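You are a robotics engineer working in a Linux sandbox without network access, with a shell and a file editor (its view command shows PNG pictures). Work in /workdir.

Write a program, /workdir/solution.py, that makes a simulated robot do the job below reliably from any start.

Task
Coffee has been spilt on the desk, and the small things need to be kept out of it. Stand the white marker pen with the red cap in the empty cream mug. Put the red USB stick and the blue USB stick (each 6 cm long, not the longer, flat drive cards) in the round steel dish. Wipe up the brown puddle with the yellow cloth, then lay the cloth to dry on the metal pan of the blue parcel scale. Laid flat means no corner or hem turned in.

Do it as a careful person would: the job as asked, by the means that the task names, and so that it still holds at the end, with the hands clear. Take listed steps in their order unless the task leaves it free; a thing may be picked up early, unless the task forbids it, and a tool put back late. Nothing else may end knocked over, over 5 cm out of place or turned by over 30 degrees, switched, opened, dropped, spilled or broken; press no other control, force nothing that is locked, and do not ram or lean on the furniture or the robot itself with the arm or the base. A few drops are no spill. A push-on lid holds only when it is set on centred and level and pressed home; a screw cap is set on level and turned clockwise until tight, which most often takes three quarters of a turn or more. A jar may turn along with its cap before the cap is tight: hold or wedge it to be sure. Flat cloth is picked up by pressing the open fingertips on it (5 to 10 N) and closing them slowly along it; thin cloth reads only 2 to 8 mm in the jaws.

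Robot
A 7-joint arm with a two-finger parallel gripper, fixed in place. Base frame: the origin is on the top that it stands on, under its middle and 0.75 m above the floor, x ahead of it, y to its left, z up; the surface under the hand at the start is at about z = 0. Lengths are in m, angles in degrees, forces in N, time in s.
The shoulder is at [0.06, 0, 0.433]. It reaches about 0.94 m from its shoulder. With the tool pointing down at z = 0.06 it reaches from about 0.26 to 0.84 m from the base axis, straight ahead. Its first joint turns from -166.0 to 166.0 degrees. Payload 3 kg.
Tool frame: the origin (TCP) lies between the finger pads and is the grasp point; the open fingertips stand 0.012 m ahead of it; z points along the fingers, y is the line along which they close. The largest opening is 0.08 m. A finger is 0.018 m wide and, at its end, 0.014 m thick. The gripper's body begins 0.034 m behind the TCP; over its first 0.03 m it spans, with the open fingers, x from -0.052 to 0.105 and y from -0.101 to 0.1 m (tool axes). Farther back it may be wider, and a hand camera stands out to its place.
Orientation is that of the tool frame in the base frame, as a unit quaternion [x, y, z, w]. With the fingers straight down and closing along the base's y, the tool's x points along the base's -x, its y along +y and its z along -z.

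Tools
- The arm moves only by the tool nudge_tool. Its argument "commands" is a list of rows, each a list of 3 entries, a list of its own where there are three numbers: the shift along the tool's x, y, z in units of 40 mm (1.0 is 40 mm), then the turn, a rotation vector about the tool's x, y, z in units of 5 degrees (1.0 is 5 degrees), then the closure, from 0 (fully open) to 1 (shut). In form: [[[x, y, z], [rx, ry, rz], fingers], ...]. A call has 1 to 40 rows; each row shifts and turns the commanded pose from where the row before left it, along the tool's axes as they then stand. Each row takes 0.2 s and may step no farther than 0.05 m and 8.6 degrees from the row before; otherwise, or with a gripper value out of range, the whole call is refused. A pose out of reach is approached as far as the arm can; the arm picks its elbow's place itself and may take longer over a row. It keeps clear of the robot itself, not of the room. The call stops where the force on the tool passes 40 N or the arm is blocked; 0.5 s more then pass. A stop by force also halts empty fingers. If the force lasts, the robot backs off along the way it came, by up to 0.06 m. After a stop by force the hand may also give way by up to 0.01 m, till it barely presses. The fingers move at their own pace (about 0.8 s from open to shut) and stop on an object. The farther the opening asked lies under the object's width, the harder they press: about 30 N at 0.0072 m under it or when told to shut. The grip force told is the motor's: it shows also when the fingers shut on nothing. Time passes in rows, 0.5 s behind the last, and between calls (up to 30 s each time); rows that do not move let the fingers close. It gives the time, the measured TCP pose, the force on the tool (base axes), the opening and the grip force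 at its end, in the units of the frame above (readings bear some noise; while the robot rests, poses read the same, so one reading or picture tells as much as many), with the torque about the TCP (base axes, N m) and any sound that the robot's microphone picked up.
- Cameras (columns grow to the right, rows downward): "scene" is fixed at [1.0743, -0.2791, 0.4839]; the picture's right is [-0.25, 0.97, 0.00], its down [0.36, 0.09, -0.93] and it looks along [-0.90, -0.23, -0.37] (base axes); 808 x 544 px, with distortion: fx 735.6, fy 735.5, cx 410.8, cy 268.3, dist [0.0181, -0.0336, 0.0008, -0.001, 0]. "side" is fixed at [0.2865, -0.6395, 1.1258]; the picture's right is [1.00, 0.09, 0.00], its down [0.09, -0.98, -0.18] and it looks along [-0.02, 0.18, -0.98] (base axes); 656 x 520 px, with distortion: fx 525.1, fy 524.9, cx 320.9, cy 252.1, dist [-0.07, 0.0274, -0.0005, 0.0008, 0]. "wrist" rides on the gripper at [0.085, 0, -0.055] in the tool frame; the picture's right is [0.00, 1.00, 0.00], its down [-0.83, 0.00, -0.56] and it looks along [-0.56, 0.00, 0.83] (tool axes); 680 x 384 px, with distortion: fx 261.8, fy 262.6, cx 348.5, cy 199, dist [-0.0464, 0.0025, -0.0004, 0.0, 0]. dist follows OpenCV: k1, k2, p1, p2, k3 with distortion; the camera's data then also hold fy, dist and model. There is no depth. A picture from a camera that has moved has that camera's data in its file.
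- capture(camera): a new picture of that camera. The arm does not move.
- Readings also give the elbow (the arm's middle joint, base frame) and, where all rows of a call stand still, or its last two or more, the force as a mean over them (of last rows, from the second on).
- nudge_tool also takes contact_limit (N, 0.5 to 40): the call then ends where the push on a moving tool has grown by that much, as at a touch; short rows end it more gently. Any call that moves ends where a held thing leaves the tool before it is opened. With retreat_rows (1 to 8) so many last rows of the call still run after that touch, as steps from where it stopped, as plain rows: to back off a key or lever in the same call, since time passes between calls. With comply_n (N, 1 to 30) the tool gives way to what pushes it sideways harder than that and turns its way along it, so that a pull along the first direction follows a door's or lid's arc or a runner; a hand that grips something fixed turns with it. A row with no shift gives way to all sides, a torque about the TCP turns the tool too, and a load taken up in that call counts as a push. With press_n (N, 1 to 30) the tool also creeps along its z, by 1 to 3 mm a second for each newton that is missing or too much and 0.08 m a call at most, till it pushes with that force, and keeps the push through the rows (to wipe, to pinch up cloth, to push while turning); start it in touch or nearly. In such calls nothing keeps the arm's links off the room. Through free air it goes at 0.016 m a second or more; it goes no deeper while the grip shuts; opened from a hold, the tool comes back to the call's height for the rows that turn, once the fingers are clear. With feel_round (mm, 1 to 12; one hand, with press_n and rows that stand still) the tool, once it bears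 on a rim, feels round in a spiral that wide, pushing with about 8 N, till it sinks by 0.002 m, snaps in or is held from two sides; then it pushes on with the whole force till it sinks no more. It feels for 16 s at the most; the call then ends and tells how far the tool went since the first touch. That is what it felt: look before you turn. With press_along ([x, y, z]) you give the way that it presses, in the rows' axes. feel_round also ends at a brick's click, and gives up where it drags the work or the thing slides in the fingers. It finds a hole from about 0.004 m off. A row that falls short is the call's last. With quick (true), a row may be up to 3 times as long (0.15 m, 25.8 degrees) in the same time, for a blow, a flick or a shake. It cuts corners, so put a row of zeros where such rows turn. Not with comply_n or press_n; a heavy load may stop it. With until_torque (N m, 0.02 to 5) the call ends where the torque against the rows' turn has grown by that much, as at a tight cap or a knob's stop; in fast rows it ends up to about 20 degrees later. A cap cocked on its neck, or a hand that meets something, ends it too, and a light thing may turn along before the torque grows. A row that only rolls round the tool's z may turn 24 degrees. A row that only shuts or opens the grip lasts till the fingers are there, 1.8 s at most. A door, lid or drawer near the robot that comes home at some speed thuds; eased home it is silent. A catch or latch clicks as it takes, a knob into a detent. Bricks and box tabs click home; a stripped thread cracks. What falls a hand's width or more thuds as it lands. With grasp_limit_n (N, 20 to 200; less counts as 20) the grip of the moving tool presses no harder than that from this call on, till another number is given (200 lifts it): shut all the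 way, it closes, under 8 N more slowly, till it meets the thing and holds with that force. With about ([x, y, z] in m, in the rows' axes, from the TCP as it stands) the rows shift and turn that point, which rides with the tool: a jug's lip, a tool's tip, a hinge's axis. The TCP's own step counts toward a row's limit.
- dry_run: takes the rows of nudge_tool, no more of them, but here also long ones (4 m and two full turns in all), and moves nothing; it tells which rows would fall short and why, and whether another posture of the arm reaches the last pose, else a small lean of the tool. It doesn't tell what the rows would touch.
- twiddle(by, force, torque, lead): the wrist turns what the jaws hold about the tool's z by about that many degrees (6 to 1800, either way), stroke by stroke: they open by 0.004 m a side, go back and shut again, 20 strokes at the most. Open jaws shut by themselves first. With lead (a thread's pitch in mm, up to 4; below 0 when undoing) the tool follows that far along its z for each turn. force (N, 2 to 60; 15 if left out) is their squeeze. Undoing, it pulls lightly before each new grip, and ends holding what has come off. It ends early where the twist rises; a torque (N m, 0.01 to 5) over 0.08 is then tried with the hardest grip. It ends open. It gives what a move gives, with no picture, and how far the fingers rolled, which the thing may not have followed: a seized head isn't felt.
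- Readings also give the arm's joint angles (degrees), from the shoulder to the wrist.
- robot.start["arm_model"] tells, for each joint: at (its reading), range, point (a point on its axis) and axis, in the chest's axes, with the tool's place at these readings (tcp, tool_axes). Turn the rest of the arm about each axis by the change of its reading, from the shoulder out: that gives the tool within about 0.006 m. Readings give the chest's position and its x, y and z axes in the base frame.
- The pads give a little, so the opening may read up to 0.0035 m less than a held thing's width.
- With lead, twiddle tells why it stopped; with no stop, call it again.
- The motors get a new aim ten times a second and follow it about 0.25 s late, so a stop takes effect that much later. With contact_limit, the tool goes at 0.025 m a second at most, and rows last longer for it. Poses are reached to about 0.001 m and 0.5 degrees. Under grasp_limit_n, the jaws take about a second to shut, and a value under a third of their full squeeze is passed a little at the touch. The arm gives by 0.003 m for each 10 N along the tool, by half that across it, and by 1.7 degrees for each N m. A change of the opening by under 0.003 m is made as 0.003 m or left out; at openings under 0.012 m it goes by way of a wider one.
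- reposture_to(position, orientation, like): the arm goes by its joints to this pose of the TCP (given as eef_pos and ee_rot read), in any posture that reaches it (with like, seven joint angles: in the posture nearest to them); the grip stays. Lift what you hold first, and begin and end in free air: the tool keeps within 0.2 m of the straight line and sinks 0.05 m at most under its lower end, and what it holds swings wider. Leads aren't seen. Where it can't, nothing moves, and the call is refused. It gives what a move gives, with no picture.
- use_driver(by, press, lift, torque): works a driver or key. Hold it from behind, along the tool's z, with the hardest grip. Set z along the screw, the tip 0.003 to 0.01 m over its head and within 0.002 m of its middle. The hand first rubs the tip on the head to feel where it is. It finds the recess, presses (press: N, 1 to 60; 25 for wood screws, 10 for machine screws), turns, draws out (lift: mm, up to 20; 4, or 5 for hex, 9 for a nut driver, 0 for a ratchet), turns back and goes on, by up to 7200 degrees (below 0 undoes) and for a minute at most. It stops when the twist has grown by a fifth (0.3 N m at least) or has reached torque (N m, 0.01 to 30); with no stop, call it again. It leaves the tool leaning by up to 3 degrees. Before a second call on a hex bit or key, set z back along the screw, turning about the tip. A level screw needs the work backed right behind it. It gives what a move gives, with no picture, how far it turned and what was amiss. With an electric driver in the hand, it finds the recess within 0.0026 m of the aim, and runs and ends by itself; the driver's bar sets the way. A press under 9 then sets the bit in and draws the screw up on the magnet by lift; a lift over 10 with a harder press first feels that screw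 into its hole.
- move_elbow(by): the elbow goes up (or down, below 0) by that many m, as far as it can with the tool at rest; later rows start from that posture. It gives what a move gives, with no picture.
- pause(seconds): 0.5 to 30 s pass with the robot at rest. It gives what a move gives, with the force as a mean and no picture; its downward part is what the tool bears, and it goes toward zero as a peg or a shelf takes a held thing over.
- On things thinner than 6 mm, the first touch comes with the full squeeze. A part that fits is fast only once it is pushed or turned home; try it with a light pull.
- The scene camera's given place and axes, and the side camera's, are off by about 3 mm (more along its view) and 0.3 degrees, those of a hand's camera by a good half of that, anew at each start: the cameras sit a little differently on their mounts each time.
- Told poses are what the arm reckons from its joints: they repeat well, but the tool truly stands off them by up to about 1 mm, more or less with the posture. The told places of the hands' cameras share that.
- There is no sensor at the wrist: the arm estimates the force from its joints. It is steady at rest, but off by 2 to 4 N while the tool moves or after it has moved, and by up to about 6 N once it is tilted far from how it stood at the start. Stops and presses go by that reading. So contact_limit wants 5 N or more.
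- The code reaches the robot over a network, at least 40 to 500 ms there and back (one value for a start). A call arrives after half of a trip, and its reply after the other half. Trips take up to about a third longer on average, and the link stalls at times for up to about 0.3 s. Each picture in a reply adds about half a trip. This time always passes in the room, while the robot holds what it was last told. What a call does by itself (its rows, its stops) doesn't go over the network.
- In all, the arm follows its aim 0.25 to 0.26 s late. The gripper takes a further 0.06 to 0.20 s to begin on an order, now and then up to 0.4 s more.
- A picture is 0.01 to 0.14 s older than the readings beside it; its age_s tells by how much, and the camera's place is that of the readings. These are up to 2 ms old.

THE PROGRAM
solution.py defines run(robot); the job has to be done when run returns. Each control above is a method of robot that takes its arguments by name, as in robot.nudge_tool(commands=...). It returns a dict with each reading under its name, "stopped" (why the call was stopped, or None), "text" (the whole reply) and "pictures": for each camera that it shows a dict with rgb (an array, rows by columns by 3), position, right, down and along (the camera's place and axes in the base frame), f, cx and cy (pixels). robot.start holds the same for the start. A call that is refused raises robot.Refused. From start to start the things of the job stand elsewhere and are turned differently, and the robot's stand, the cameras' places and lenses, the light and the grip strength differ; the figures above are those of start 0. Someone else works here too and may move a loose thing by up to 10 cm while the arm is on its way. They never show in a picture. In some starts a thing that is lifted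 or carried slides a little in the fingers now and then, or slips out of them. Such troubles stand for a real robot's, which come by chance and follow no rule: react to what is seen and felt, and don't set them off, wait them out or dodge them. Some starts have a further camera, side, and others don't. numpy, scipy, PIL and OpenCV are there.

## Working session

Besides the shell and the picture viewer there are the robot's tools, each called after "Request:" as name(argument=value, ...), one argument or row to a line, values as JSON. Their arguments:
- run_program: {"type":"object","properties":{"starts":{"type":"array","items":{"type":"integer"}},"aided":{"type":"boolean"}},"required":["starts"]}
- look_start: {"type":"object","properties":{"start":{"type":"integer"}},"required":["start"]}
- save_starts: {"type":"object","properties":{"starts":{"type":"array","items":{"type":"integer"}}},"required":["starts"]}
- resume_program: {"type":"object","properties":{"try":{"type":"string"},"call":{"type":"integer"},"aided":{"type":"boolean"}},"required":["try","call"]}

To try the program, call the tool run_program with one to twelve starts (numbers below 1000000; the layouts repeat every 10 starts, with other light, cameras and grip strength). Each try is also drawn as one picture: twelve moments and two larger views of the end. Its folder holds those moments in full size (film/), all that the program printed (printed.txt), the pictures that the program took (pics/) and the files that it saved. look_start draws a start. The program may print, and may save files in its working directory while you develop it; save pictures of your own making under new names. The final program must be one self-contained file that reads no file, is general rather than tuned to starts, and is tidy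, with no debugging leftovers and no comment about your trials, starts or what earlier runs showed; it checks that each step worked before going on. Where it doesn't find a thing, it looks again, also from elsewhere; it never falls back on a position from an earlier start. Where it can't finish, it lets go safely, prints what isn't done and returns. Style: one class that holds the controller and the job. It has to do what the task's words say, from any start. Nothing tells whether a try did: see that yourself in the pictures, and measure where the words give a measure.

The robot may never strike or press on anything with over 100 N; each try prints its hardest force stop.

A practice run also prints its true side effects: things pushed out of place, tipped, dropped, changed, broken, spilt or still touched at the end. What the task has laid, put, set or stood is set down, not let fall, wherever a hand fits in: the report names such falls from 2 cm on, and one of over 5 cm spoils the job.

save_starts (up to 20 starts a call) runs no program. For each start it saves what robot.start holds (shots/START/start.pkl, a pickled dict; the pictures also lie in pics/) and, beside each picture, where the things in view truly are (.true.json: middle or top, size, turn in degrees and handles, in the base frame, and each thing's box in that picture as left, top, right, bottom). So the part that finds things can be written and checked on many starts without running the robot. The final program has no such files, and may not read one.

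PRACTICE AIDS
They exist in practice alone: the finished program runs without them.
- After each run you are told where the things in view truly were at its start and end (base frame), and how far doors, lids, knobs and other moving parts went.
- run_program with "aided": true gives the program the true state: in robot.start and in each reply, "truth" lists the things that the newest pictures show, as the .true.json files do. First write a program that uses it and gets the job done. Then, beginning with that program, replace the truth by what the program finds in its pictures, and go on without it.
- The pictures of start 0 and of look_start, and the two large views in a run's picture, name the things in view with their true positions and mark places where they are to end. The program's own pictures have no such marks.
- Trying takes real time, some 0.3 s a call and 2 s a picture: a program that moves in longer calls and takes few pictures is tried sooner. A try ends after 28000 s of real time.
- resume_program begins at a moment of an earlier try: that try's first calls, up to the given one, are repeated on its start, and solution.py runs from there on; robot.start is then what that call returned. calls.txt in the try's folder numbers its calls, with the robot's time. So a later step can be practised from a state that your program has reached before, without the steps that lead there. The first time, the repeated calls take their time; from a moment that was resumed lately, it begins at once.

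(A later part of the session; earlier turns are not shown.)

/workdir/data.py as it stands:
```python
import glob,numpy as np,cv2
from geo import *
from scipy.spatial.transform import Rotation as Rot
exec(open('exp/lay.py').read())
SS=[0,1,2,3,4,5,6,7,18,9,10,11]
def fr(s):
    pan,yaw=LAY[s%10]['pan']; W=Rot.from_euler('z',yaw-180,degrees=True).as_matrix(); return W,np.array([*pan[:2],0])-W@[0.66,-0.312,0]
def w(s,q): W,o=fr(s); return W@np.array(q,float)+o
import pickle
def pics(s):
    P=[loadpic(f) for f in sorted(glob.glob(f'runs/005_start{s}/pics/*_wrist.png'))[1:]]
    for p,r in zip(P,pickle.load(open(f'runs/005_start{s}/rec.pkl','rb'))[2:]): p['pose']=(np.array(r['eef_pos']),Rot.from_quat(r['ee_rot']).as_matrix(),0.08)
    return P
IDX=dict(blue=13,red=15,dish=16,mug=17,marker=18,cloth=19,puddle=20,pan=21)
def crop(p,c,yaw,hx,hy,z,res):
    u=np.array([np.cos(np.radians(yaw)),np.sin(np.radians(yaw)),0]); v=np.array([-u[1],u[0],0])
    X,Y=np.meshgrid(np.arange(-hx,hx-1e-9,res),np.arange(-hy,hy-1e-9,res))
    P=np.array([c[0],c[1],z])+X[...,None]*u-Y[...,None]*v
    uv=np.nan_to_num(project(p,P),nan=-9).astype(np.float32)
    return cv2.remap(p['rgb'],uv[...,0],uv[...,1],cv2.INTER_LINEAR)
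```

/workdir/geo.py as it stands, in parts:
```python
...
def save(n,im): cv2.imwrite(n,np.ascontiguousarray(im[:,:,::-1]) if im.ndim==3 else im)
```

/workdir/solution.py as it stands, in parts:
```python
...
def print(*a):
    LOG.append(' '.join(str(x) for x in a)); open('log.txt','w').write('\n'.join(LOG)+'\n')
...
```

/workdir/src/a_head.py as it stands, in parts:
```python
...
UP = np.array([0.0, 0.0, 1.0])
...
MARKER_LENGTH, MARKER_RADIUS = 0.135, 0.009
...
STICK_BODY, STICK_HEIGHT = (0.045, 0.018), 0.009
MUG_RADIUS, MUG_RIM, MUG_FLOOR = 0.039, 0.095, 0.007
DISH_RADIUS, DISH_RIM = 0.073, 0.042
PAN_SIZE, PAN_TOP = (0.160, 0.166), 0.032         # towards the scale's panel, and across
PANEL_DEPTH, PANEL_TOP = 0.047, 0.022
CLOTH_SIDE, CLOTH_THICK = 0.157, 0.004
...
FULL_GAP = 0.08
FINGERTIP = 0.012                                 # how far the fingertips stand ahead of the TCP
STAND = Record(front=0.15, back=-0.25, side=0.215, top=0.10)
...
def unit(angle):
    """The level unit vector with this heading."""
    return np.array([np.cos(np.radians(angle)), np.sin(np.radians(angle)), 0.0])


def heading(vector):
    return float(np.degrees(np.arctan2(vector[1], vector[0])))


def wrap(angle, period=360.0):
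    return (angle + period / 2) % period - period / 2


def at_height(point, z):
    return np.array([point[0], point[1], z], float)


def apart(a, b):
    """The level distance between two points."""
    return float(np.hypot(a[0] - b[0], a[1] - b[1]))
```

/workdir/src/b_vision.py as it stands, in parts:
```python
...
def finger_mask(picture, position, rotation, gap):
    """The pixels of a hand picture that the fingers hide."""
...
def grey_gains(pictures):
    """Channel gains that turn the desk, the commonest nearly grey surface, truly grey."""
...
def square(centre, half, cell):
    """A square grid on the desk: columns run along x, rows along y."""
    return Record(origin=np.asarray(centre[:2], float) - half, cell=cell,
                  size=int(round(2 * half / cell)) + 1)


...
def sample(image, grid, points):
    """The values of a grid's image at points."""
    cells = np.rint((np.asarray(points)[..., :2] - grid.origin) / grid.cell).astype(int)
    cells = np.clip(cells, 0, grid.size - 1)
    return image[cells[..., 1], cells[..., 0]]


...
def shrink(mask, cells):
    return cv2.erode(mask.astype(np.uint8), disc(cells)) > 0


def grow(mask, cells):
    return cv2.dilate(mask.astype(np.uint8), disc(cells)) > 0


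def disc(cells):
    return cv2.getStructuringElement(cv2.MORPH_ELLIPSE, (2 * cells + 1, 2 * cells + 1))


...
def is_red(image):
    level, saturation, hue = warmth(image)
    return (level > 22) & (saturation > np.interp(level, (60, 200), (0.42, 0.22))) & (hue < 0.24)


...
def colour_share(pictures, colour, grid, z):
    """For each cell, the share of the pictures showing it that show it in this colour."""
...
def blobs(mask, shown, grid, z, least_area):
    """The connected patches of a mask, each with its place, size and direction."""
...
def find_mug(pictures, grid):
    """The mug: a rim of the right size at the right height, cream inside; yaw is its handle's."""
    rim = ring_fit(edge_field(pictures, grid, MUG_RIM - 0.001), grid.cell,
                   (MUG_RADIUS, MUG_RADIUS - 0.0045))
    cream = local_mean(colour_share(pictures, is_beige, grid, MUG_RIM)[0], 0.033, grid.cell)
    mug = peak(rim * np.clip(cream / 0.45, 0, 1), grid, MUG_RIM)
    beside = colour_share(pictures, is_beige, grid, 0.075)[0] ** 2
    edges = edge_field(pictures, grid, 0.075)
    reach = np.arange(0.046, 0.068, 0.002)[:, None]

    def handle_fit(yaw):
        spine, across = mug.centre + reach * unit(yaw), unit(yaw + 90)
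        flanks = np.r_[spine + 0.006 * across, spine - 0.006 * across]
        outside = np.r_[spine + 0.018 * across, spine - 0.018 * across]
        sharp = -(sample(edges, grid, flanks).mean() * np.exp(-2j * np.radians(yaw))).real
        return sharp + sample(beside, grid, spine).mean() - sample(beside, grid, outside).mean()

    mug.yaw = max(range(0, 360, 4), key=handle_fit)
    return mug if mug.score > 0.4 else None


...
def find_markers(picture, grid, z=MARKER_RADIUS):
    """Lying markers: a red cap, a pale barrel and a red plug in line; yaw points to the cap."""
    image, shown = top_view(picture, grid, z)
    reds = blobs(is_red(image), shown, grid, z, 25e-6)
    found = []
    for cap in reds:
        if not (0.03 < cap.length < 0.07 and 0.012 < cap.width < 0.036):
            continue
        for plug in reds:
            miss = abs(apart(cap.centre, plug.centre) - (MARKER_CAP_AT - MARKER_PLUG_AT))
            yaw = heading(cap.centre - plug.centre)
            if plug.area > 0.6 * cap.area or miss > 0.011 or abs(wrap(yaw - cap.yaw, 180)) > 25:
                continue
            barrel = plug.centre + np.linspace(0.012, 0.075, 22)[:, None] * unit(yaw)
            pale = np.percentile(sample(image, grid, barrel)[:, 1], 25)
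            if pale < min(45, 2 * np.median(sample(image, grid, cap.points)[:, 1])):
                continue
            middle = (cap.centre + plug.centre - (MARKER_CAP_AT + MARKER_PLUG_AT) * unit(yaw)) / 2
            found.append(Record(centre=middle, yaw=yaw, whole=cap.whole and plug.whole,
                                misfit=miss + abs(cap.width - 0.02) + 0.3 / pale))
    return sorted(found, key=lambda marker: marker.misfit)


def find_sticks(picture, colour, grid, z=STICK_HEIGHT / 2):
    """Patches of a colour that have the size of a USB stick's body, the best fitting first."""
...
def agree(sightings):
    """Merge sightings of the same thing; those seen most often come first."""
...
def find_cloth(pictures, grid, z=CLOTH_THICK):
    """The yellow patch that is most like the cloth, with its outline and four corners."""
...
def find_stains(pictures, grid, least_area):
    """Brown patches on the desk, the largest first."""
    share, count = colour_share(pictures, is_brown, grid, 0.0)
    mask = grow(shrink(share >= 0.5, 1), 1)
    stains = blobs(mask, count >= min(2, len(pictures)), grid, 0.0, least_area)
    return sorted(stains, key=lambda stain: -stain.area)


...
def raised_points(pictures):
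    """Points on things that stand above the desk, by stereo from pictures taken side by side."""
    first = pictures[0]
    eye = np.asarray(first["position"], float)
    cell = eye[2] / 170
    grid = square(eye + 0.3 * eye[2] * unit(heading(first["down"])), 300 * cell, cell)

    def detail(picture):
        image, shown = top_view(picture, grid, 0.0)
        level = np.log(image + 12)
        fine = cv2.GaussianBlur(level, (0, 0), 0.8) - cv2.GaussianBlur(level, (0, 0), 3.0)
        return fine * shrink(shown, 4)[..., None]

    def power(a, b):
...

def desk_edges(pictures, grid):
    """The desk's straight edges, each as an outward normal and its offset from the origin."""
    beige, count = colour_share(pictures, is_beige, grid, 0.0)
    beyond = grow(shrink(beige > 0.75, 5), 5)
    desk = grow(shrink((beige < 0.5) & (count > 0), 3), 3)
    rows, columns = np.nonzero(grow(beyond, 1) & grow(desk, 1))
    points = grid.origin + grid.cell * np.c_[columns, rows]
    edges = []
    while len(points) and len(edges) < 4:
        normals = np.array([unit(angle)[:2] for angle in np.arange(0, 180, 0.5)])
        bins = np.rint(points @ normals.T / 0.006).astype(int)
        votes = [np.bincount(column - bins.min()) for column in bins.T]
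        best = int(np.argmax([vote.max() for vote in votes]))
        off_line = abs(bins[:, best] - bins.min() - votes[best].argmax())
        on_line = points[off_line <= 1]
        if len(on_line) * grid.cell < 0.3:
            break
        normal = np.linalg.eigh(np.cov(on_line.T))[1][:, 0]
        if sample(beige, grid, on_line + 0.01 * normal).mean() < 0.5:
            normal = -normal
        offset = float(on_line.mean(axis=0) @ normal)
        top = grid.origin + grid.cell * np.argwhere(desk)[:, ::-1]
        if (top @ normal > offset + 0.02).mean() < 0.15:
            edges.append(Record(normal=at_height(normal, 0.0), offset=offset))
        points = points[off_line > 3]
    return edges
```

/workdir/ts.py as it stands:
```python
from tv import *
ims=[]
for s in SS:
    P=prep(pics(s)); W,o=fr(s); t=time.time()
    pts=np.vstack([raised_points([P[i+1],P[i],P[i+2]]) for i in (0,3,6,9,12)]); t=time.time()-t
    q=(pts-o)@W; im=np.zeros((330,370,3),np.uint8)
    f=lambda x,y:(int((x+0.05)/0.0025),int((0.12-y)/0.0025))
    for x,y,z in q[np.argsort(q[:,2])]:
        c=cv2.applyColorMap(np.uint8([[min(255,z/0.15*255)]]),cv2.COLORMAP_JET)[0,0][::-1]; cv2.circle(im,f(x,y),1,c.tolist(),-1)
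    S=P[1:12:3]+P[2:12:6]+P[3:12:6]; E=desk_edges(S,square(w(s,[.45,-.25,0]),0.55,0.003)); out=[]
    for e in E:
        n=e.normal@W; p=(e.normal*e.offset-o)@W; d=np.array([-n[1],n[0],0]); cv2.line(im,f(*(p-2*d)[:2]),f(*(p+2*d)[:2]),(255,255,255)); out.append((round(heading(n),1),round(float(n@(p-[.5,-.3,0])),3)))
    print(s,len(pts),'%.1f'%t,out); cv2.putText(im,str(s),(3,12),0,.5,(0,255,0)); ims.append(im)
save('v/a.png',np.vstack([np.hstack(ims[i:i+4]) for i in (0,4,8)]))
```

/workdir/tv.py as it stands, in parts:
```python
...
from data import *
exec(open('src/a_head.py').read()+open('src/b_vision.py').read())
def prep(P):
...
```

View /workdir/v/a.png

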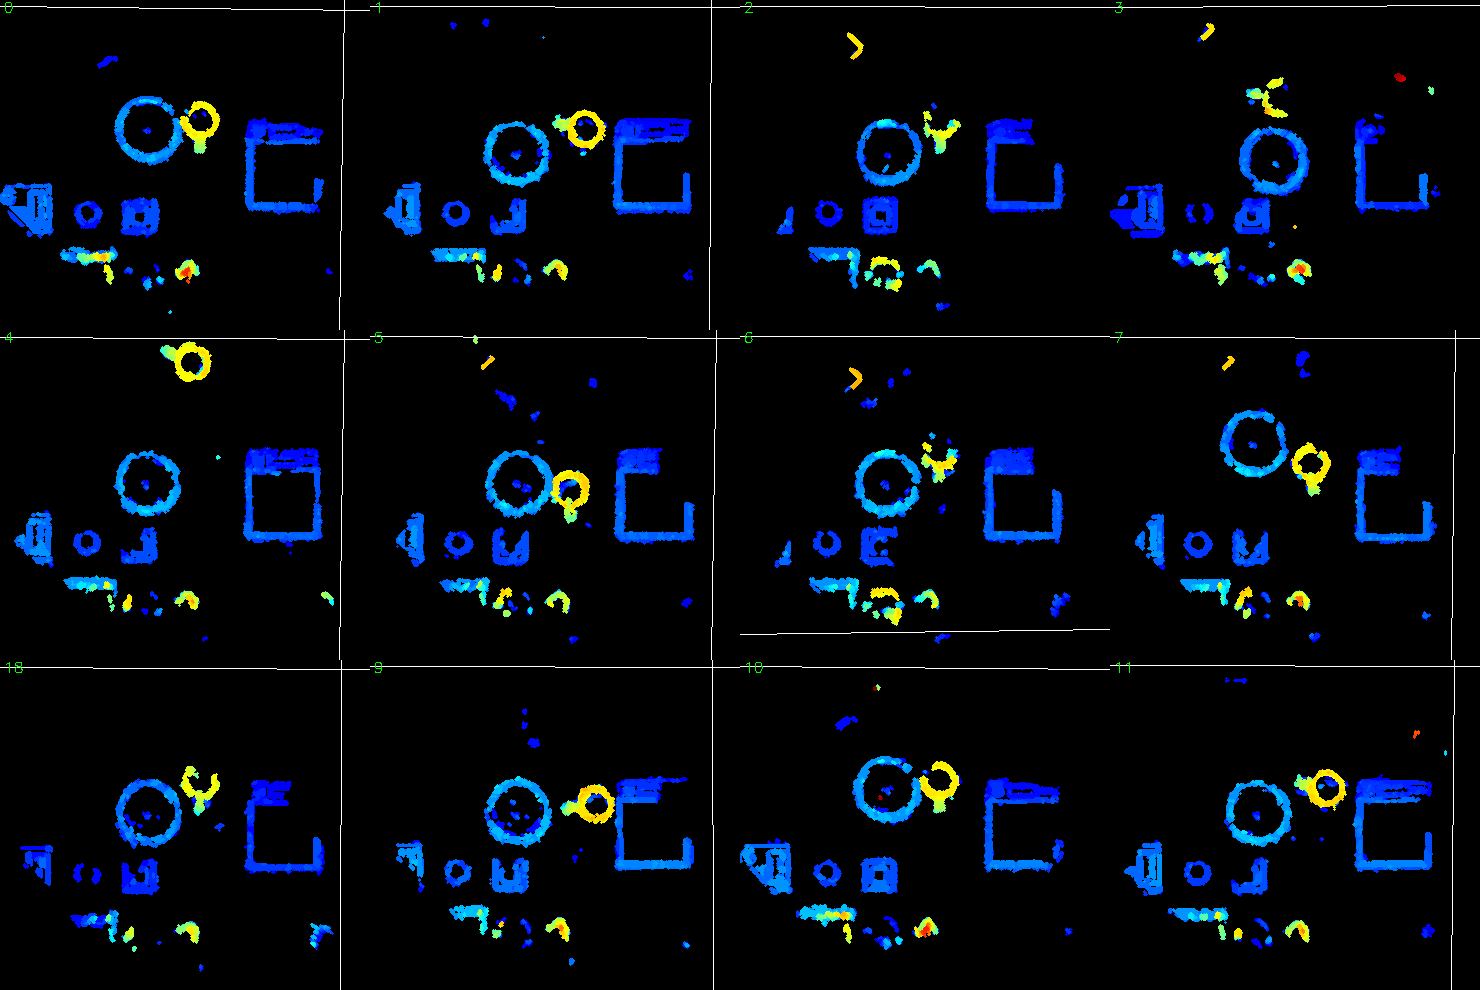

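```bash
cd /workdir; python3 - <<'E'
s=open('src/b_vision.py').read()
a=s.index('    beside = colour_share(pictures, is_beige, grid, 0.075)'); b=s.index('    return mug if mug.score')
s=s[:a]+s[b:]
s=s.replace("cream inside; yaw is its handle's.","and cream inside.")
s=s.replace('''    grid = square(eye + 0.3 * eye[2] * unit(heading(first["down"])), 300 * cell, cell)''','''    grid = square(eye + 1.3 * eye[2] * np.asarray(first["along"]), 300 * cell, cell)''')
s=s.replace("(level > 22) & (saturation > np.interp(level, (60, 200), (0.42, 0.22))) & (hue < 0.24)","((level > 18) & (saturation > np.interp(level, (60, 200), (0.4, 0.22)))\n            & (hue < np.interp(level, (40, 90), (0.27, 0.23))))")
s=s.replace("if pale < min(45, 2 *","if pale < min(45, 1.7 *")
a=s.index('def desk_edges')
s=s[:a]+'''def desk_edges(pictures, grid):
    """The edges of the desk that are in view, each as an outward normal and an offset along it."""
    beige, count = colour_share(pictures, is_beige, grid, 0.0)
    beyond = grow(shrink(beige > 0.6, 5), 5)
    desk = grow(shrink((beige <= 0.6) & (count > 0), 3), 3)
    border = grid.origin + grid.cell * np.argwhere(grow(beyond, 1) & grow(desk, 1))[:, ::-1]
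    top = grid.origin + grid.cell * np.argwhere(desk & (count > 1))[:, ::-1]
    if not len(border) or not len(top):
        return []

    def edge(angle):
        normal = unit(angle)[:2]
        facing = border[sample(beyond, grid, border + 0.012 * normal)] @ normal
        facing = np.sort(facing[facing > np.percentile(top[::20] @ normal, 85)])
        if not len(facing):
            return Record(length=0.0)
        votes = np.searchsorted(facing, facing + 0.005) - np.searchsorted(facing, facing - 0.005)
        return Record(normal=unit(angle), offset=facing[votes.argmax()],
                      length=votes.max() * grid.cell / 2)

    longest = max(np.arange(0, 360, 0.5), key=lambda angle: edge(angle).length)
    return [side for side in map(edge, longest + 90.0 * np.arange(4)) if side.length > 0.08]


def common_patch(pictures, colour, centre, radius, heights):
    """Where, near a centre, all the pictures agree best on a patch of a colour."""
    grid = square(centre, radius, 0.001)
    best = None
    for z in heights:
        share, count = colour_share(pictures, colour, grid, z)
        agreed = (share > 0.99) & (disc(grid.size // 2) > 0)
        for patch in blobs(agreed, count > 1, grid, z, 40e-6):
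            if best is None or patch.area > best.area:
                best = patch
    return best

'''
open('src/b_vision.py','w').write(s)
E
cat > src/c_arm.py <<'E'

# ---------------------------------------------------------------------------------- the arm
# A pose is a pair: the TCP's position, and a matrix whose columns are the tool's axes.

def hand(yaw, pitch=0.0):
    """Fingers down with the camera looking towards yaw; pitch swings them to the camera's side."""
    return Rotation.from_euler("ZY", [yaw, 180 + pitch], degrees=True).as_matrix()


def shifted(pose, by):
    return pose[0] + by, pose[1]


def arm_model(readings):
    model = readings["arm_model"]
    axes, chest = np.array(model["axis"]), np.array(readings["chest position"])
    return Record(at=np.array(model["at"]), limits=np.array(model["range"]), chest=chest,
                  points=np.array(model["point"]), axes=axes, tcp=np.array(model["tcp"]),
                  tool=np.array(model["tool_axes"]).T, shoulder=chest + model["point"][0],
                  crosses=[np.cross(np.eye(3), axis / np.linalg.norm(axis)) for axis in axes])


def bearing(arm, point):
    return heading(point - arm.shoulder)


def posture(arm, joints):
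    """The tool's pose and each joint's point and axis at these joint angles."""
    turn, shift, points, axes = np.eye(3), arm.chest, [], []
    for point, axis, cross, angle in zip(arm.points, arm.axes, arm.crosses,
                                         np.radians(joints - arm.at)):
        points.append(turn @ point + shift)
        axes.append(turn @ axis)
        turn = turn + turn @ (np.sin(angle) * cross + (1 - np.cos(angle)) * cross @ cross)
        shift = points[-1] - turn @ point
    return Record(joints=joints, pose=(turn @ arm.tcp + shift, turn @ arm.tool),
                  points=np.array(points), axes=np.array(axes))


def follow(arm, state, pose):
    """The posture that reaches a nearby pose with the least motion, or None."""
    for _ in range(14):
        twist = pose[1] @ state.pose[1].T
        error = np.r_[pose[0] - state.pose[0], 0.1 * (twist - twist.T)[[2, 0, 1], [1, 2, 0]]]
        if np.linalg.norm(error) < 0.002:
            return state
        jacobian = np.c_[np.cross(state.axes, state.pose[0] - state.points), 0.2 * state.axes].T
        ease = np.clip(abs(arm.limits - state.joints[:, None]).min(axis=1) / 15, 0.15, 1)
        step = ease * (jacobian.T @ np.linalg.solve(ease * jacobian @ jacobian.T + 2e-4 * np.eye(6),
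                                                    error))
        step = np.degrees(step) / max(1.0, abs(step).max() / 0.4)
        state = posture(arm, np.clip(state.joints + step, *arm.limits.T))
    return None


def between(arm, start, goal, stride, turn):
    """Poses from start (left out) to goal, turning the way round that the wrist allows."""
    def split(pose):
        axis = np.cross(-UP, pose[1][:, 2])
        tilt = axis * np.arccos(np.clip(-pose[1][2, 2], -1, 1)) / max(np.linalg.norm(axis), 1e-9)
        yaw = heading(-Rotation.from_rotvec(-tilt).apply(pose[1][:, 0]))
        middle = bearing(arm, pose[0]) - arm.limits[-1].mean()
        return np.r_[pose[0], tilt, np.radians(middle + wrap(yaw - middle))]

    a, b = split(start), split(goal)
    if abs(b[6] - a[6]) > np.radians(335):
        b[6] -= np.sign(b[6] - a[6]) * 2 * np.pi
    swing = np.degrees(np.linalg.norm(b[3:6] - a[3:6]) + abs(b[6] - a[6]))
    count = int(np.ceil(max(np.linalg.norm(b[:3] - a[:3]) / stride, swing / turn, 1)))
    steps = np.linspace(a, b, count + 1)[1:]
    turns = Rotation.from_rotvec(steps[:, 3:6]) * Rotation.from_rotvec(steps[:, 6:] * UP)
    return list(zip(steps[:, :3], turns.as_matrix() @ hand(0)))


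def along(arm, poses, stride, turn):
    return [pose for start, goal in zip(poses, poses[1:])
            for pose in between(arm, start, goal, stride, turn)]


def hand_balls(gap):
    """Balls (x, y, z in the tool's frame, and radius) that stand for the hand and its camera."""
    balls = [(0, side * (gap / 2 + out), z, radius) for side in (-1, 1)
             for out, z, radius in ((0.007, 0.004, 0.009), (0.016, -0.018, 0.013))]
    balls += [(0, y, -0.054, 0.021) for y in np.linspace(-0.084, 0.084, 9)]
    balls += [(0, y, -0.082, 0.029) for y in np.linspace(-0.075, 0.075, 7)]
    balls += [(-0.036, 0, -0.052, 0.02), (-0.036, 0, -0.075, 0.02),
              (0.093, 0, -0.062, 0.026), (0.055, 0, -0.085, 0.016),
              (0, 0.08, -0.12, 0.026), (-0.052, -0.052, -0.14, 0.032),
              (0, 0, -0.13, 0.052), (0, 0, -0.19, 0.058), (0, 0, -0.24, 0.058)]
    return np.array(balls)


def arm_balls(state):
    """Balls that stand for the wrist, the forearm and the elbow."""
    elbow, wrist = state.points[3], state.points[5]
    knee = wrist - state.axes[4] * ((wrist - elbow) @ state.axes[4])
    balls = [np.r_[wrist + share * (knee - wrist), 0.065] for share in (0, 0.25, 0.5, 0.75)]
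    balls += [np.r_[wrist + 0.075 * state.axes[5], 0.055], np.r_[elbow, 0.1]]
    return np.array(balls)


def placed(balls, pose):
    return np.c_[pose[0] + balls[:, :3] @ pose[1].T, balls[:, 3]]


def ring(centre, radius, z):
    return np.array([at_height(centre, z) + radius * unit(angle)
                     for angle in np.arange(0, 360, np.degrees(0.005 / radius))])


def slab(centre, yaw, ahead, across, z):
    """Points that fill a level rectangle, given by its extents along and across a heading."""
    return np.array([at_height(centre, z) + a * unit(yaw) + b * unit(yaw + 90)
                     for a in np.linspace(*ahead, int(np.ptp(ahead) / 0.008) + 2)
                     for b in np.linspace(*across, int(np.ptp(across) / 0.008) + 2)])


def columns_under(points):
    """The given points, thinned out, and all that lies between them and the desk."""
    points = points[np.argsort(-points[:, 2])]
    tops = points[np.unique(np.rint(points[:, :2] / 0.005), axis=0, return_index=True)[1]]
    layers = np.vstack([tops - drop * UP for drop in np.arange(0, tops[:, 2].max(), 0.01)])
    return layers[layers[:, 2] > 0]

E
cat > src/d_job.py <<'E'

# ---------------------------------------------------------------------------------- the job

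STICKS = {"red stick": is_red, "blue stick": is_blue}

# Views of the desk: distance from the shoulder, bearing from the cloth's and heading from that
# bearing (both counted towards the back of the desk), height and pitch.
STATIONS = ((0.36, 0, 0, 0.25, 25), (0.58, 2, 0, 0.24, 15), (0.58, 27, 0, 0.22, 15),
            (0.55, 27, 38, 0.24, -12), (0.38, 32, 15, 0.25, 15))
MORE_STATIONS = ((0.32, 55, 0, 0.25, 25), (0.32, -25, 0, 0.25, 28), (0.5, -14, 40, 0.24, 15),
                 (0.66, 14, 50, 0.2, 10))

SHELF = Record(depth=0.25, underside=0.56)        # head room to leave along a wall
WALL_GAP = 0.02                                   # from the desk's edge to a wall behind it
OVER_ALL = 0.18                                   # a TCP this high clears all that is on the desk
TOUCH = 6.0                                       # N
PINCH_INSET, PINCH_GAP = 0.025, 0.028


class DeskTidier:
    """Drives the arm and does the job. A step that goes wrong raises RuntimeError."""

    def __init__(self, robot):
        self.robot = robot
        self.readings = robot.start
        self.arm = arm_model(robot.start)
        self.gap = FULL_GAP          # the opening asked of the fingers
        self.held = None             # what is in the fingers
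        self.things = {}             # where each thing was last seen
        self.mount = None            # one hand picture with the tool's pose, to place the fingers
        self.gains = {}              # white balance of each camera
        self.overview = []           # pictures of the whole desk
        self.middle = None           # of the part of the desk that the job is on
        self.back = None             # +1 if the back of the desk lies anticlockwise, else -1
        self.edges, self.walls = [], []
        self.raised = np.zeros((0, 3))
        self.obstacles = None
        self.map_obstacles()

    # ------------------------------------------------------------------------------ moving

    @property
    def pose(self):
        return (np.array(self.readings["eef_pos"]),
                Rotation.from_quat(self.readings["ee_rot"]).as_matrix())

    def rows(self, poses, stride, turn):
        """The rows that take the tool through these poses."""
        rows, last = [], self.pose
        for pose in along(self.arm, [last, *poses], stride, turn):
            twist = Rotation.from_matrix(last[1].T @ pose[1]).as_rotvec(degrees=True)
            rows.append([(last[1].T @ (pose[0] - last[0]) / 0.04).tolist(), (twist / 5).tolist(),
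                         1 - self.gap / FULL_GAP])
            last = pose
        return rows

    def send(self, rows, **options):
        """Run rows; tell whether they ended at the touch that contact_limit asks for."""
        for first in range(0, len(rows), 40):
            self.readings = self.robot.nudge_tool(commands=rows[first:first + 40], **options)
            stop = self.readings["stopped"]
            if stop and "as much as was asked" in stop:
                return True
            if stop and "left the tool" in stop:
                self.lose()
            if stop:
                raise RuntimeError(stop)
        return False

    def move(self, *poses, stride=0.04, turn=8.0, **options):
        return self.send(self.rows(poses, stride, turn), **options)

    def travel(self, goal, stride=0.04):
        """Go to a pose over whatever stands in between."""
        self.move(*self.route(self.pose, goal, self.body()), stride=stride)
        if np.linalg.norm(self.pose[0] - goal[0]) > 0.003:
            self.move(goal)
        askew = Rotation.from_matrix(self.pose[1].T @ goal[1]).magnitude()
        if np.linalg.norm(self.pose[0] - goal[0]) > 0.008 or askew > np.radians(4):
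            raise RuntimeError("the arm fell short of its goal")

    def lower(self, goal, expected=0.0):
        """Feel the way to a pose and tell how far short of it a touch stopped the tool.

        The force reading is rough, so a touch earlier than expected has to be felt twice.
        """
        short = np.inf
        for _ in range(6):
            if not self.move(goal, stride=0.004, contact_limit=TOUCH):
                return 0.0
            before, short = short, self.pose[0][2] - goal[0][2]
            if short < expected + 0.002 or before - short < 0.003:
                break
        return short

    def set_gap(self, gap, rows=1, **options):
        openings = np.linspace(min(self.readings["finger_gap"], FULL_GAP), gap, rows + 1)[1:]
        self.gap = gap
        self.send([[[0, 0, 0], [0, 0, 0], float(np.clip(1 - opening / FULL_GAP, 0, 1))]
                   for opening in openings], **options)

    def rise(self, z=OVER_ALL):
        position, rotation = self.pose
        if position[2] < z - 0.005:
            self.move((at_height(position, z), rotation), stride=0.03)

    # ------------------------------------------------------------------------------ holding

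    def take(self, name, width, balls):
        """Note what the shut fingers hold, if their opening fits its width."""
        if not width[0] < self.readings["finger_gap"] < width[1]:
            raise RuntimeError(f"the fingers did not get the {name}")
        self.held = Record(name=name, width=width, balls=balls, origin=self.pose)

    def check_hold(self):
        if self.readings["finger_gap"] < self.held.width[0]:
            self.lose()

    def lose(self):
        name = self.held.name if self.held else "thing"
        if self.held:
            self.things[name] = Record(centre=at_height(self.pose[0], 0.0))
        self.held = None
        raise RuntimeError(f"the {name} slipped out of the fingers")

    def release(self, by=0.014):
        self.held = None
        self.set_gap(min(self.readings["finger_gap"] + by, FULL_GAP), rows=3)

    def let_go(self):
        """Put back whatever is held, and lift the open hand clear."""
        if self.held:
            origin = self.held.origin
            self.rise(0.24)
            if self.held.name == "cloth":
                self.drape(origin, self.held.side)
            else:
                self.travel(shifted(origin, 0.04 * UP))
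                self.lower(origin, expected=0.02)
        if self.gap < PINCH_GAP:
            self.release(PINCH_GAP)
        self.rise()

    # ------------------------------------------------------------------------------ planning

    def map_obstacles(self):
        """Gather all that the arm has to keep clear of."""
        raised = self.raised.copy()
        if len(raised):
            raised = raised[cKDTree(raised).query_ball_point(raised, 0.02, return_length=True) > 40]
        raised = raised[(raised[:, 0] > STAND.front + 0.015) | (abs(raised[:, 1]) > STAND.side + 0.015)]
        tall = raised[:, 2] > 0.06
        parts = [slab((0, 0), 0, (STAND.back, STAND.front), (-STAND.side, STAND.side), STAND.top)]
        for name, thing in self.things.items():
            near = np.linalg.norm(raised[:, :2] - thing.centre[:2], axis=1)
            if name == "mug":
                parts.append(ring(thing.centre, MUG_RADIUS, MUG_RIM))
                tall &= near > 0.09
            elif name == "standing marker":
                parts.append(ring(thing.centre, 0.012, MUG_FLOOR + MARKER_LENGTH))
            elif name == "dish":
                parts.append(ring(thing.centre, DISH_RADIUS - 0.002, DISH_RIM))
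                raised[near < DISH_RADIUS + 0.012, 2] = 0.0
            elif name == "pan":
                half = np.array(PAN_SIZE) / 2
                parts.append(slab(thing.centre, thing.yaw, (-half[0], half[0] + PANEL_DEPTH),
                                  (-half[1], half[1]), PAN_TOP))
        # The tops of tall things are often thin, dark or out of view.
        raised[tall & (raised[:, 2] > 0), 2] = 0.135
        self.obstacles = cKDTree(columns_under(np.vstack([raised, *parts])))

    def body(self, gap=None, load=None):
        """Balls for the hand and its load, as they are now unless given."""
        if gap is None:
            gap, load = self.readings["finger_gap"], self.held.balls if self.held else None
        return hand_balls(gap) if load is None else np.vstack([hand_balls(gap), load])

    def clearances(self, balls):
        """How far each ball is from the nearest obstacle, wall or shelf."""
        room = self.obstacles.query(balls[:, :3], distance_upper_bound=0.15)[0]
        for wall in self.walls:
            ahead = wall.offset + WALL_GAP - balls[:, :3] @ wall.normal
            shelf = np.hypot(np.maximum(ahead - SHELF.depth, 0),
                             np.maximum(SHELF.underside - balls[:, 2], 0))
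            room = np.minimum(room, np.minimum(ahead, shelf))
        return room - balls[:, 3]

    def crowding(self, balls):
        """A cost that is 0 with 3 cm to spare all round, 9 at a graze and steep beyond."""
        lack = np.maximum(0.03 - self.clearances(balls).min(), 0) / 0.01
        return lack ** 2 + 10 * max(lack - 3, 0)

    def route(self, start, goal, body):
        """The lowest way from one pose to another that keeps the hand and its load clear."""
        def crowding(way):
            poses = along(self.arm, [start, *way], 0.02, 10)
            return self.crowding(np.vstack([placed(body, pose) for pose in poses]))

        ends = max(self.crowding(placed(body, pose)) for pose in (start, goal))
        low = min(start[0][2], goal[0][2])
        tried = []
        for z in [low, *np.arange(low + 0.03, 0.28, 0.03)]:
            way = [(at_height(p, z), r) for p, r in (start, goal) if p[2] < z - 0.004] + [goal]
            tried.append((crowding(way), way))
            if tried[-1][0] <= ends + 0.5:
                break
        return min(tried, key=lambda entry: entry[0])[1]

    def strain(self, state, poses):
        """The cost of taking the arm through poses, and its posture then; None if it cannot."""
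        states = [state]
        for pose in along(self.arm, [state.pose, *poses], 0.07, 16):
            states.append(follow(self.arm, states[-1], pose))
            if states[-1] is None:
                return np.inf, None
        joints = np.array([each.joints for each in states])
        margin = abs(joints[1:, :, None] - self.arm.limits).min()
        stretch = max(48 - joints[1:, 3].min(), 0)
        return (self.crowding(np.vstack([arm_balls(each) for each in states[1:]]))
                + abs(np.diff(joints, axis=0)).sum() / 400 + max(12 - margin, 0) / 3
                + stretch / 4), states[-1]

    def choose(self, plans):
        """The best plan that the arm can carry out.

        A plan has a cost of its own, the poses to go through, and those among them (tight, each
        with the balls that are then at the tool) at which the hand has to fit in.
        """
        for plan in plans:
            plan.cost += sum(self.crowding(placed(body, pose)) for pose, body in plan.tight)
        start = posture(self.arm, np.array(self.readings["joint angles"]))
        waiting, ready, refused = sorted(plans, key=lambda plan: -plan.cost), [], 0
        while (waiting or ready) and refused < 15:
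            if waiting and (not ready or waiting[-1].cost + 0.5 < ready[-1].cost):
                plan = waiting.pop()
                plan.cost += self.strain(start, plan.poses)[0]
                if np.isfinite(plan.cost):
                    ready = sorted([*ready, plan], key=lambda each: -each.cost)
                continue
            plan = ready.pop()
            if self.in_reach(plan.poses):
                return plan
            refused += 1
        raise RuntimeError("the arm cannot get there")

    def in_reach(self, poses):
        rows = self.rows(poses, 0.3, 25)
        if len(rows) > 40:
            rows = self.rows(poses, 0.6, 60)
        try:
            return "fall short" not in self.robot.dry_run(commands=rows)["text"]
        except self.robot.Refused:
            return False

    # ------------------------------------------------------------------------------ looking

    def develop(self, camera, picture):
        """Add the white-balanced image and the mask of usable pixels to a picture."""
        picture = dict(picture)
        if camera not in self.gains:
            self.gains[camera] = grey_gains([picture])
        picture["image"] = picture["rgb"] * self.gains[camera]
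        picture["clear"] = np.ones(picture["rgb"].shape[:2], bool)
        if camera == "wrist":
            self.mount = self.mount or (picture, *self.pose)
            picture["clear"] = ~finger_mask(*self.mount, self.readings["finger_gap"])
        return picture

    def snap(self, camera="wrist"):
        return self.develop(camera, self.robot.capture(camera=camera)["pictures"][camera])

    def stereo(self, pose, base):
        """Three pictures, from a pose and from beside and behind it; what stands up is mapped."""
        toward = bearing(self.arm, pose[0])
        pictures = []
        for shift in (-base * unit(toward), 0 * UP, base * unit(toward - 90 * (self.back or 1))):
            self.move(*self.route(self.pose, shifted(pose, shift), self.body()))
            pictures.append(self.snap())
        pictures[:2] = pictures[1::-1]
        self.raised = np.vstack([self.raised, raised_points(pictures)])
        self.map_obstacles()
        return pictures

    def survey(self, stations=STATIONS):
        """Look the desk over, and note its edges and the large things on it."""
        self.set_gap(FULL_GAP)
        fixed = []
        if self.middle is None:
            fixed = [self.snap("scene")]
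            cloth = find_cloth(fixed, square(self.arm.shoulder, 0.85, 0.004))
            self.toward = bearing(self.arm, cloth.centre if cloth else self.pose[0])
            self.middle = self.arm.shoulder + 0.4 * unit(self.toward)
        grid = square(self.middle, 0.7, 0.0025)
        self.overview = []
        for reach, swing, turn, z, pitch in stations:
            toward = self.toward + swing * (self.back or 0)
            pose = (at_height(self.arm.shoulder, z) + reach * unit(toward),
                    hand(toward + turn * (self.back or 0), pitch))
            self.overview += self.stereo(pose, 0.05)[1:]
            if self.back is None:
                self.find_back(self.overview + fixed)
        if fixed:
            self.find_walls(self.overview, fixed[0])
        for name, find in (("mug", find_mug), ("dish", find_dish), ("pan", find_pan)):
            thing = find(self.overview, grid)
            if thing:
                self.note(name, thing)

    def find_back(self, pictures):
        """See to which side of the first view the greater part of the desk lies."""
        grid = square(self.middle, 0.6, 0.005)
        beige, count = colour_share(pictures, is_beige, grid, 0.0)
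        desk = np.where(count > 0, 0.5 - beige, 0.0)
        self.back = max((-1, 1), key=lambda side: sample(desk, grid, slab(
            self.middle, self.toward, (-0.1, 0.25), (0.1 * side, 0.45 * side), 0.0)).sum())

    def find_walls(self, pictures, fixed):
        """Take there to be a wall behind the edge of the desk that lies opposite the robot."""
        self.edges = desk_edges([*pictures, fixed], square(self.middle, 0.8, 0.003))
        rear = unit(self.toward + 90 * self.back)
        self.walls = [edge for edge in self.edges if edge.normal @ rear > 0.7]

    def note(self, name, thing):
        """Record where a thing is; if it has moved, forget what was mapped at its old place."""
        old = self.things.get(name)
        extent = {"mug": 0.085, "dish": 0.085, "pan": 0.15}.get(name)
        if old and extent and apart(old.centre, thing.centre) > 0.015:
            stale = np.linalg.norm(self.raised[:, :2] - old.centre[:2], axis=1) < extent
            self.raised = self.raised[~stale]
        self.things[name] = thing
        self.map_obstacles()

    def look_at(self, point, distance=0.25, slant=12):
        """Stereo pictures of a place, seen about that many degrees off the vertical."""
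        plans = []
        for turn in (0, -35, 35, 70, -70, 120):
            for pitch, off in ((20, 4), (12, 12), (5, 22), (-5, 34)):
                yaw = bearing(self.arm, point) + turn
                rotation = hand(yaw, pitch)
                lens = rotation @ self.mount[2].T @ (self.mount[0]["position"] - self.mount[1])
                height = max(distance, OVER_ALL + lens[2] - point[2])
                eye = point + height * (UP - np.tan(np.radians(off)) * unit(yaw))
                pose = (eye - lens, rotation)
                behind = shifted(pose, -0.04 * unit(bearing(self.arm, pose[0])))
                plans.append(Record(cost=abs(turn) / 50 + abs(off - slant) / 12,
                                    poses=[behind, pose], tight=[(pose, self.body())]))
        if not self.held:
            self.gap = FULL_GAP
        return self.stereo(self.choose(plans).poses[-1], 0.04)

    def sightings(self, name, picture, grid, lift=0.0):
        """The marker or a stick in one picture, taken to lie that far above the desk."""
        if name == "marker":
            return find_markers(picture, grid, lift + MARKER_RADIUS)
        return find_sticks(picture, STICKS[name], grid, lift + STICK_HEIGHT / 2)

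    def measure(self, name, pictures, grid):
        """A thing as the pictures show it, or None."""
        finders = {"mug": find_mug, "dish": find_dish, "pan": find_pan, "cloth": find_cloth}
        if name in finders:
            return finders[name](pictures, grid)
        best = None
        for lift in (0.0, PANEL_TOP, PAN_TOP):
            seen = [self.sightings(name, picture, grid, lift) for picture in pictures]
            for one, other in combinations(seen, 2):
                for a, b in ((a, b) for a in one for b in other if a.whole and b.whole):
                    slip = apart(a.centre, b.centre)
                    misfit = 3 * slip + (a.misfit + b.misfit) / 2 + 0.15 * lift
                    if slip < 0.004 and (best is None or misfit < best.misfit):
                        best = Record(centre=(a.centre + b.centre) / 2, yaw=a.yaw, lift=lift,
                                      misfit=misfit)
        return best if best and best.misfit < (0.03 if name == "marker" else 0.016) else None

    def guesses(self, name):
        """Places where the pictures of the whole desk suggest that a thing is."""
        grid = square(self.middle, 0.6, 0.002)
        if name != "marker" and name not in STICKS:
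            found = [self.measure(name, self.overview, grid)]
        else:
            found = agree([thing for picture in self.overview
                           for thing in self.sightings(name, picture, grid)])
            if name == "marker":
                found += agree([cap for picture in self.overview
                                for cap in find_sticks(picture, is_red, grid)])
            # A patch of colour on a tall thing is not something that lies on the desk.
            found.sort(key=lambda thing: self.obstacles.query(at_height(thing.centre, 0.12))[0] < 0.024)
        return [thing.centre for thing in found
                if thing and apart(thing.centre, self.arm.shoulder) < 0.9][:3]

    def places_to_look(self, name):
        if name in self.things:
            yield self.things[name].centre
        else:
            yield from self.guesses(name)
        for stations in (STATIONS, MORE_STATIONS):
            self.survey(stations)
            yield from self.guesses(name)

    def locate(self, name):
        """Find a thing and measure it from close by."""
        for place in self.places_to_look(name):
            for _ in range(3):
                pictures = self.look_at(place, 0.2 if name == "mug" else 0.25)
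                thing = self.measure(name, pictures, square(place, 0.24, 0.0012))
                if thing is None:
                    break
                self.note(name, thing)
                if apart(thing.centre, place) < (0.015 if name == "mug" else 0.06):
                    return thing
                place = thing.centre
        raise RuntimeError(f"the {name} is nowhere to be seen")

    def still_there(self, name):
        """Look once more from just above the marker or a stick; tell how far off it lies."""
        thing = self.things[name]
        seen = self.sightings(name, self.snap(), square(thing.centre, 0.1, 0.0007), thing.lift)
        for sighting in seen:
            if (apart(sighting.centre, thing.centre) < 0.008
                    and abs(wrap(sighting.yaw - thing.yaw, 180)) < 8):
                return at_height(sighting.centre - thing.centre, 0.0) * sighting.whole
        raise RuntimeError(f"the {name} is not where it was")

    def pick(self, name, plan):
        """Carry out a grasp and lift the thing a little."""
        self.gap = plan.gap
        self.travel(plan.above)
        self.move(plan.near, stride=0.02)
        correction = self.still_there(name)
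        self.move(shifted(plan.grasp, correction + 0.024 * UP), stride=0.01)
        if self.lower(shifted(plan.grasp, correction)) > 0.004:
            raise RuntimeError(f"the hand met something on its way to the {name}")
        self.set_gap(0.0)
        self.take(name, plan.width, plan.load)
        self.move(plan.near, plan.above, stride=0.02)
        self.check_hold()

    def grasp_plan(self, point, lift, yaw, pitch, gap, **details):
        """A grasp with the fingertips just above the surface and their pads about a point."""
        rotation = hand(yaw, pitch)
        cos, sin, _ = unit(abs(pitch))
        z = lift + 0.0015 + FINGERTIP * cos + 0.009 * sin
        grasp = (point - rotation[:, 2] * (z - point[2]) / cos, rotation)
        near = shifted(grasp, 0.045 * UP)
        above = shifted(near, -0.03 * rotation[:, 2])
        body = hand_balls(gap)
        return Record(grasp=grasp, near=near, above=above, gap=gap, pitch=pitch,
                      poses=[above, grasp, above], tight=[(grasp, body)], **details)

    # ------------------------------------------------------------------------------ the marker

    def marker_grasps(self, marker):
        """Slanted grasps near either end, from which the marker can be swung upright."""
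        for end, cost in ((0, 0.0), (180, 0.5)):
            outward = unit(marker.yaw + end)
            point = marker.centre - (MARKER_LENGTH / 2 - 0.024) * outward
            for yaw, pitch, extra in ((180, 32, 0.0), (180, 20, 1.5), (0, -14, 3.0)):
                plan = self.grasp_plan(point, marker.lift, marker.yaw + end + yaw, pitch, 0.042,
                                       cost=cost + extra, width=(0.012, 0.026))
                position, rotation = plan.grasp
                plan.axis = rotation.T @ outward
                plan.tip = rotation.T @ (marker.centre + MARKER_LENGTH / 2 * outward - position)
                plan.load = np.array([np.r_[plan.tip - back * plan.axis, MARKER_RADIUS]
                                      for back in np.linspace(0.009, 0.126, 9)])
                yield plan

    def marker_stands(self, tip, axis):
        """Ways to stand the marker, given its free tip and its axis in the tool's frame."""
        mug = self.things["mug"]
        upright = -np.degrees(np.arctan2(axis[0], axis[2]))
        for lean in (8, 15):
            for yaw in range(0, 360, 20):
                rotation = hand(yaw, upright - lean * np.sign(upright))
                down = rotation @ axis
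                halfway = at_height(mug.centre, (MUG_RIM + MUG_FLOOR) / 2)
                foot, mouth = (halfway + down * (z - halfway[2]) / down[2]
                               for z in (MUG_FLOOR, MUG_RIM + 0.025))
                stand = (foot - rotation @ tip, rotation)
                over = (at_height(mug.centre, mouth[2]) - rotation @ tip, rotation)
                away = shifted(stand, 0.02 * UP - 0.06 * rotation[:, 2])
                yield Record(cost=lean / 10, stand=stand, over=over, away=away,
                             poses=[over, stand, away], tight=[(stand, hand_balls(0.04)[4:])])

    def stand_marker(self):
        self.locate("mug")
        marker = self.locate("marker")
        plans = [Record(cost=grasp.cost + stand.cost, poses=grasp.poses + stand.poses,
                        tight=grasp.tight + stand.tight, grasp=grasp, stand=stand)
                 for grasp in self.marker_grasps(marker)
                 for stand in self.marker_stands(grasp.tip, grasp.axis)]
        plan = self.choose(plans)
        self.pick("marker", plan.grasp)
        self.snap()
        stand = plan.stand
        self.travel(stand.over, stride=0.03)
        self.check_hold()
        self.snap()
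        self.snap("scene")
        if self.lower(shifted(stand.stand, -0.008 * UP), expected=0.016) > 0.035:
            raise RuntimeError("the marker did not go into the mug")
        self.snap()
        self.snap("scene")
        self.move(shifted(self.pose, 0.002 * UP))
        self.release(0.022)
        self.move(stand.away, stride=0.012)
        self.rise(0.2)
        if not self.marker_in_mug():
            raise RuntimeError("the marker is not in the mug")

    def marker_in_mug(self):
        mug = self.things["mug"]
        pictures = self.look_at(mug.centre, 0.2)
        top = common_patch(pictures, is_red, mug.centre, 0.08, np.arange(0.1, 0.15, 0.008))
        if top:
            self.note("standing marker", top)
        return top is not None

    # ------------------------------------------------------------------------------ the sticks

    def stick_grasps(self, stick):
        """Grasps across the stick; askew or end to end where the hand has no room for those."""
        for skew, gap, cost in ((0, 0.036, 0), (-18, 0.042, 2), (18, 0.042, 2), (-34, 0.05, 6),
                                (34, 0.05, 6), (90, FULL_GAP, 14)):
            for pitch in (0, -12, 12, 24):
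                for yaw in (stick.yaw + skew, stick.yaw + skew + 180):
                    plan = self.grasp_plan(stick.centre, stick.lift, yaw, pitch, gap,
                                           cost=cost + (pitch / 12) ** 2,
                                           width=(0.04, 0.064) if skew == 90 else (0.012, 0.026))
                    lengthwise = plan.grasp[1].T @ unit(yaw - 90 * (skew == 90))
                    plan.load = np.array([np.r_[out * lengthwise + 0.008 * UP, 0.009]
                                          for out in (-0.026, 0, 0.026)])
                    yield plan

    def stick_rests(self, grasp):
        """Ways to lay the held stick on the floor of the dish, beside one that is there."""
        dish = self.things["dish"]
        others = [thing.points for name, thing in self.things.items() if name.startswith("stowed")]
        body = self.body(self.readings["finger_gap"] + 0.012, grasp.load)
        for yaw in range(0, 360, 20):
            for pitch in {0, grasp.pitch / 2}:
                for side in range(0, 360, 45):
                    rest = (at_height(dish.centre, 0.019) + 0.022 * unit(yaw + side), hand(yaw, pitch))
                    cost = abs(grasp.pitch - pitch) / 12 + abs(unit(side)[0])
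                    if others:
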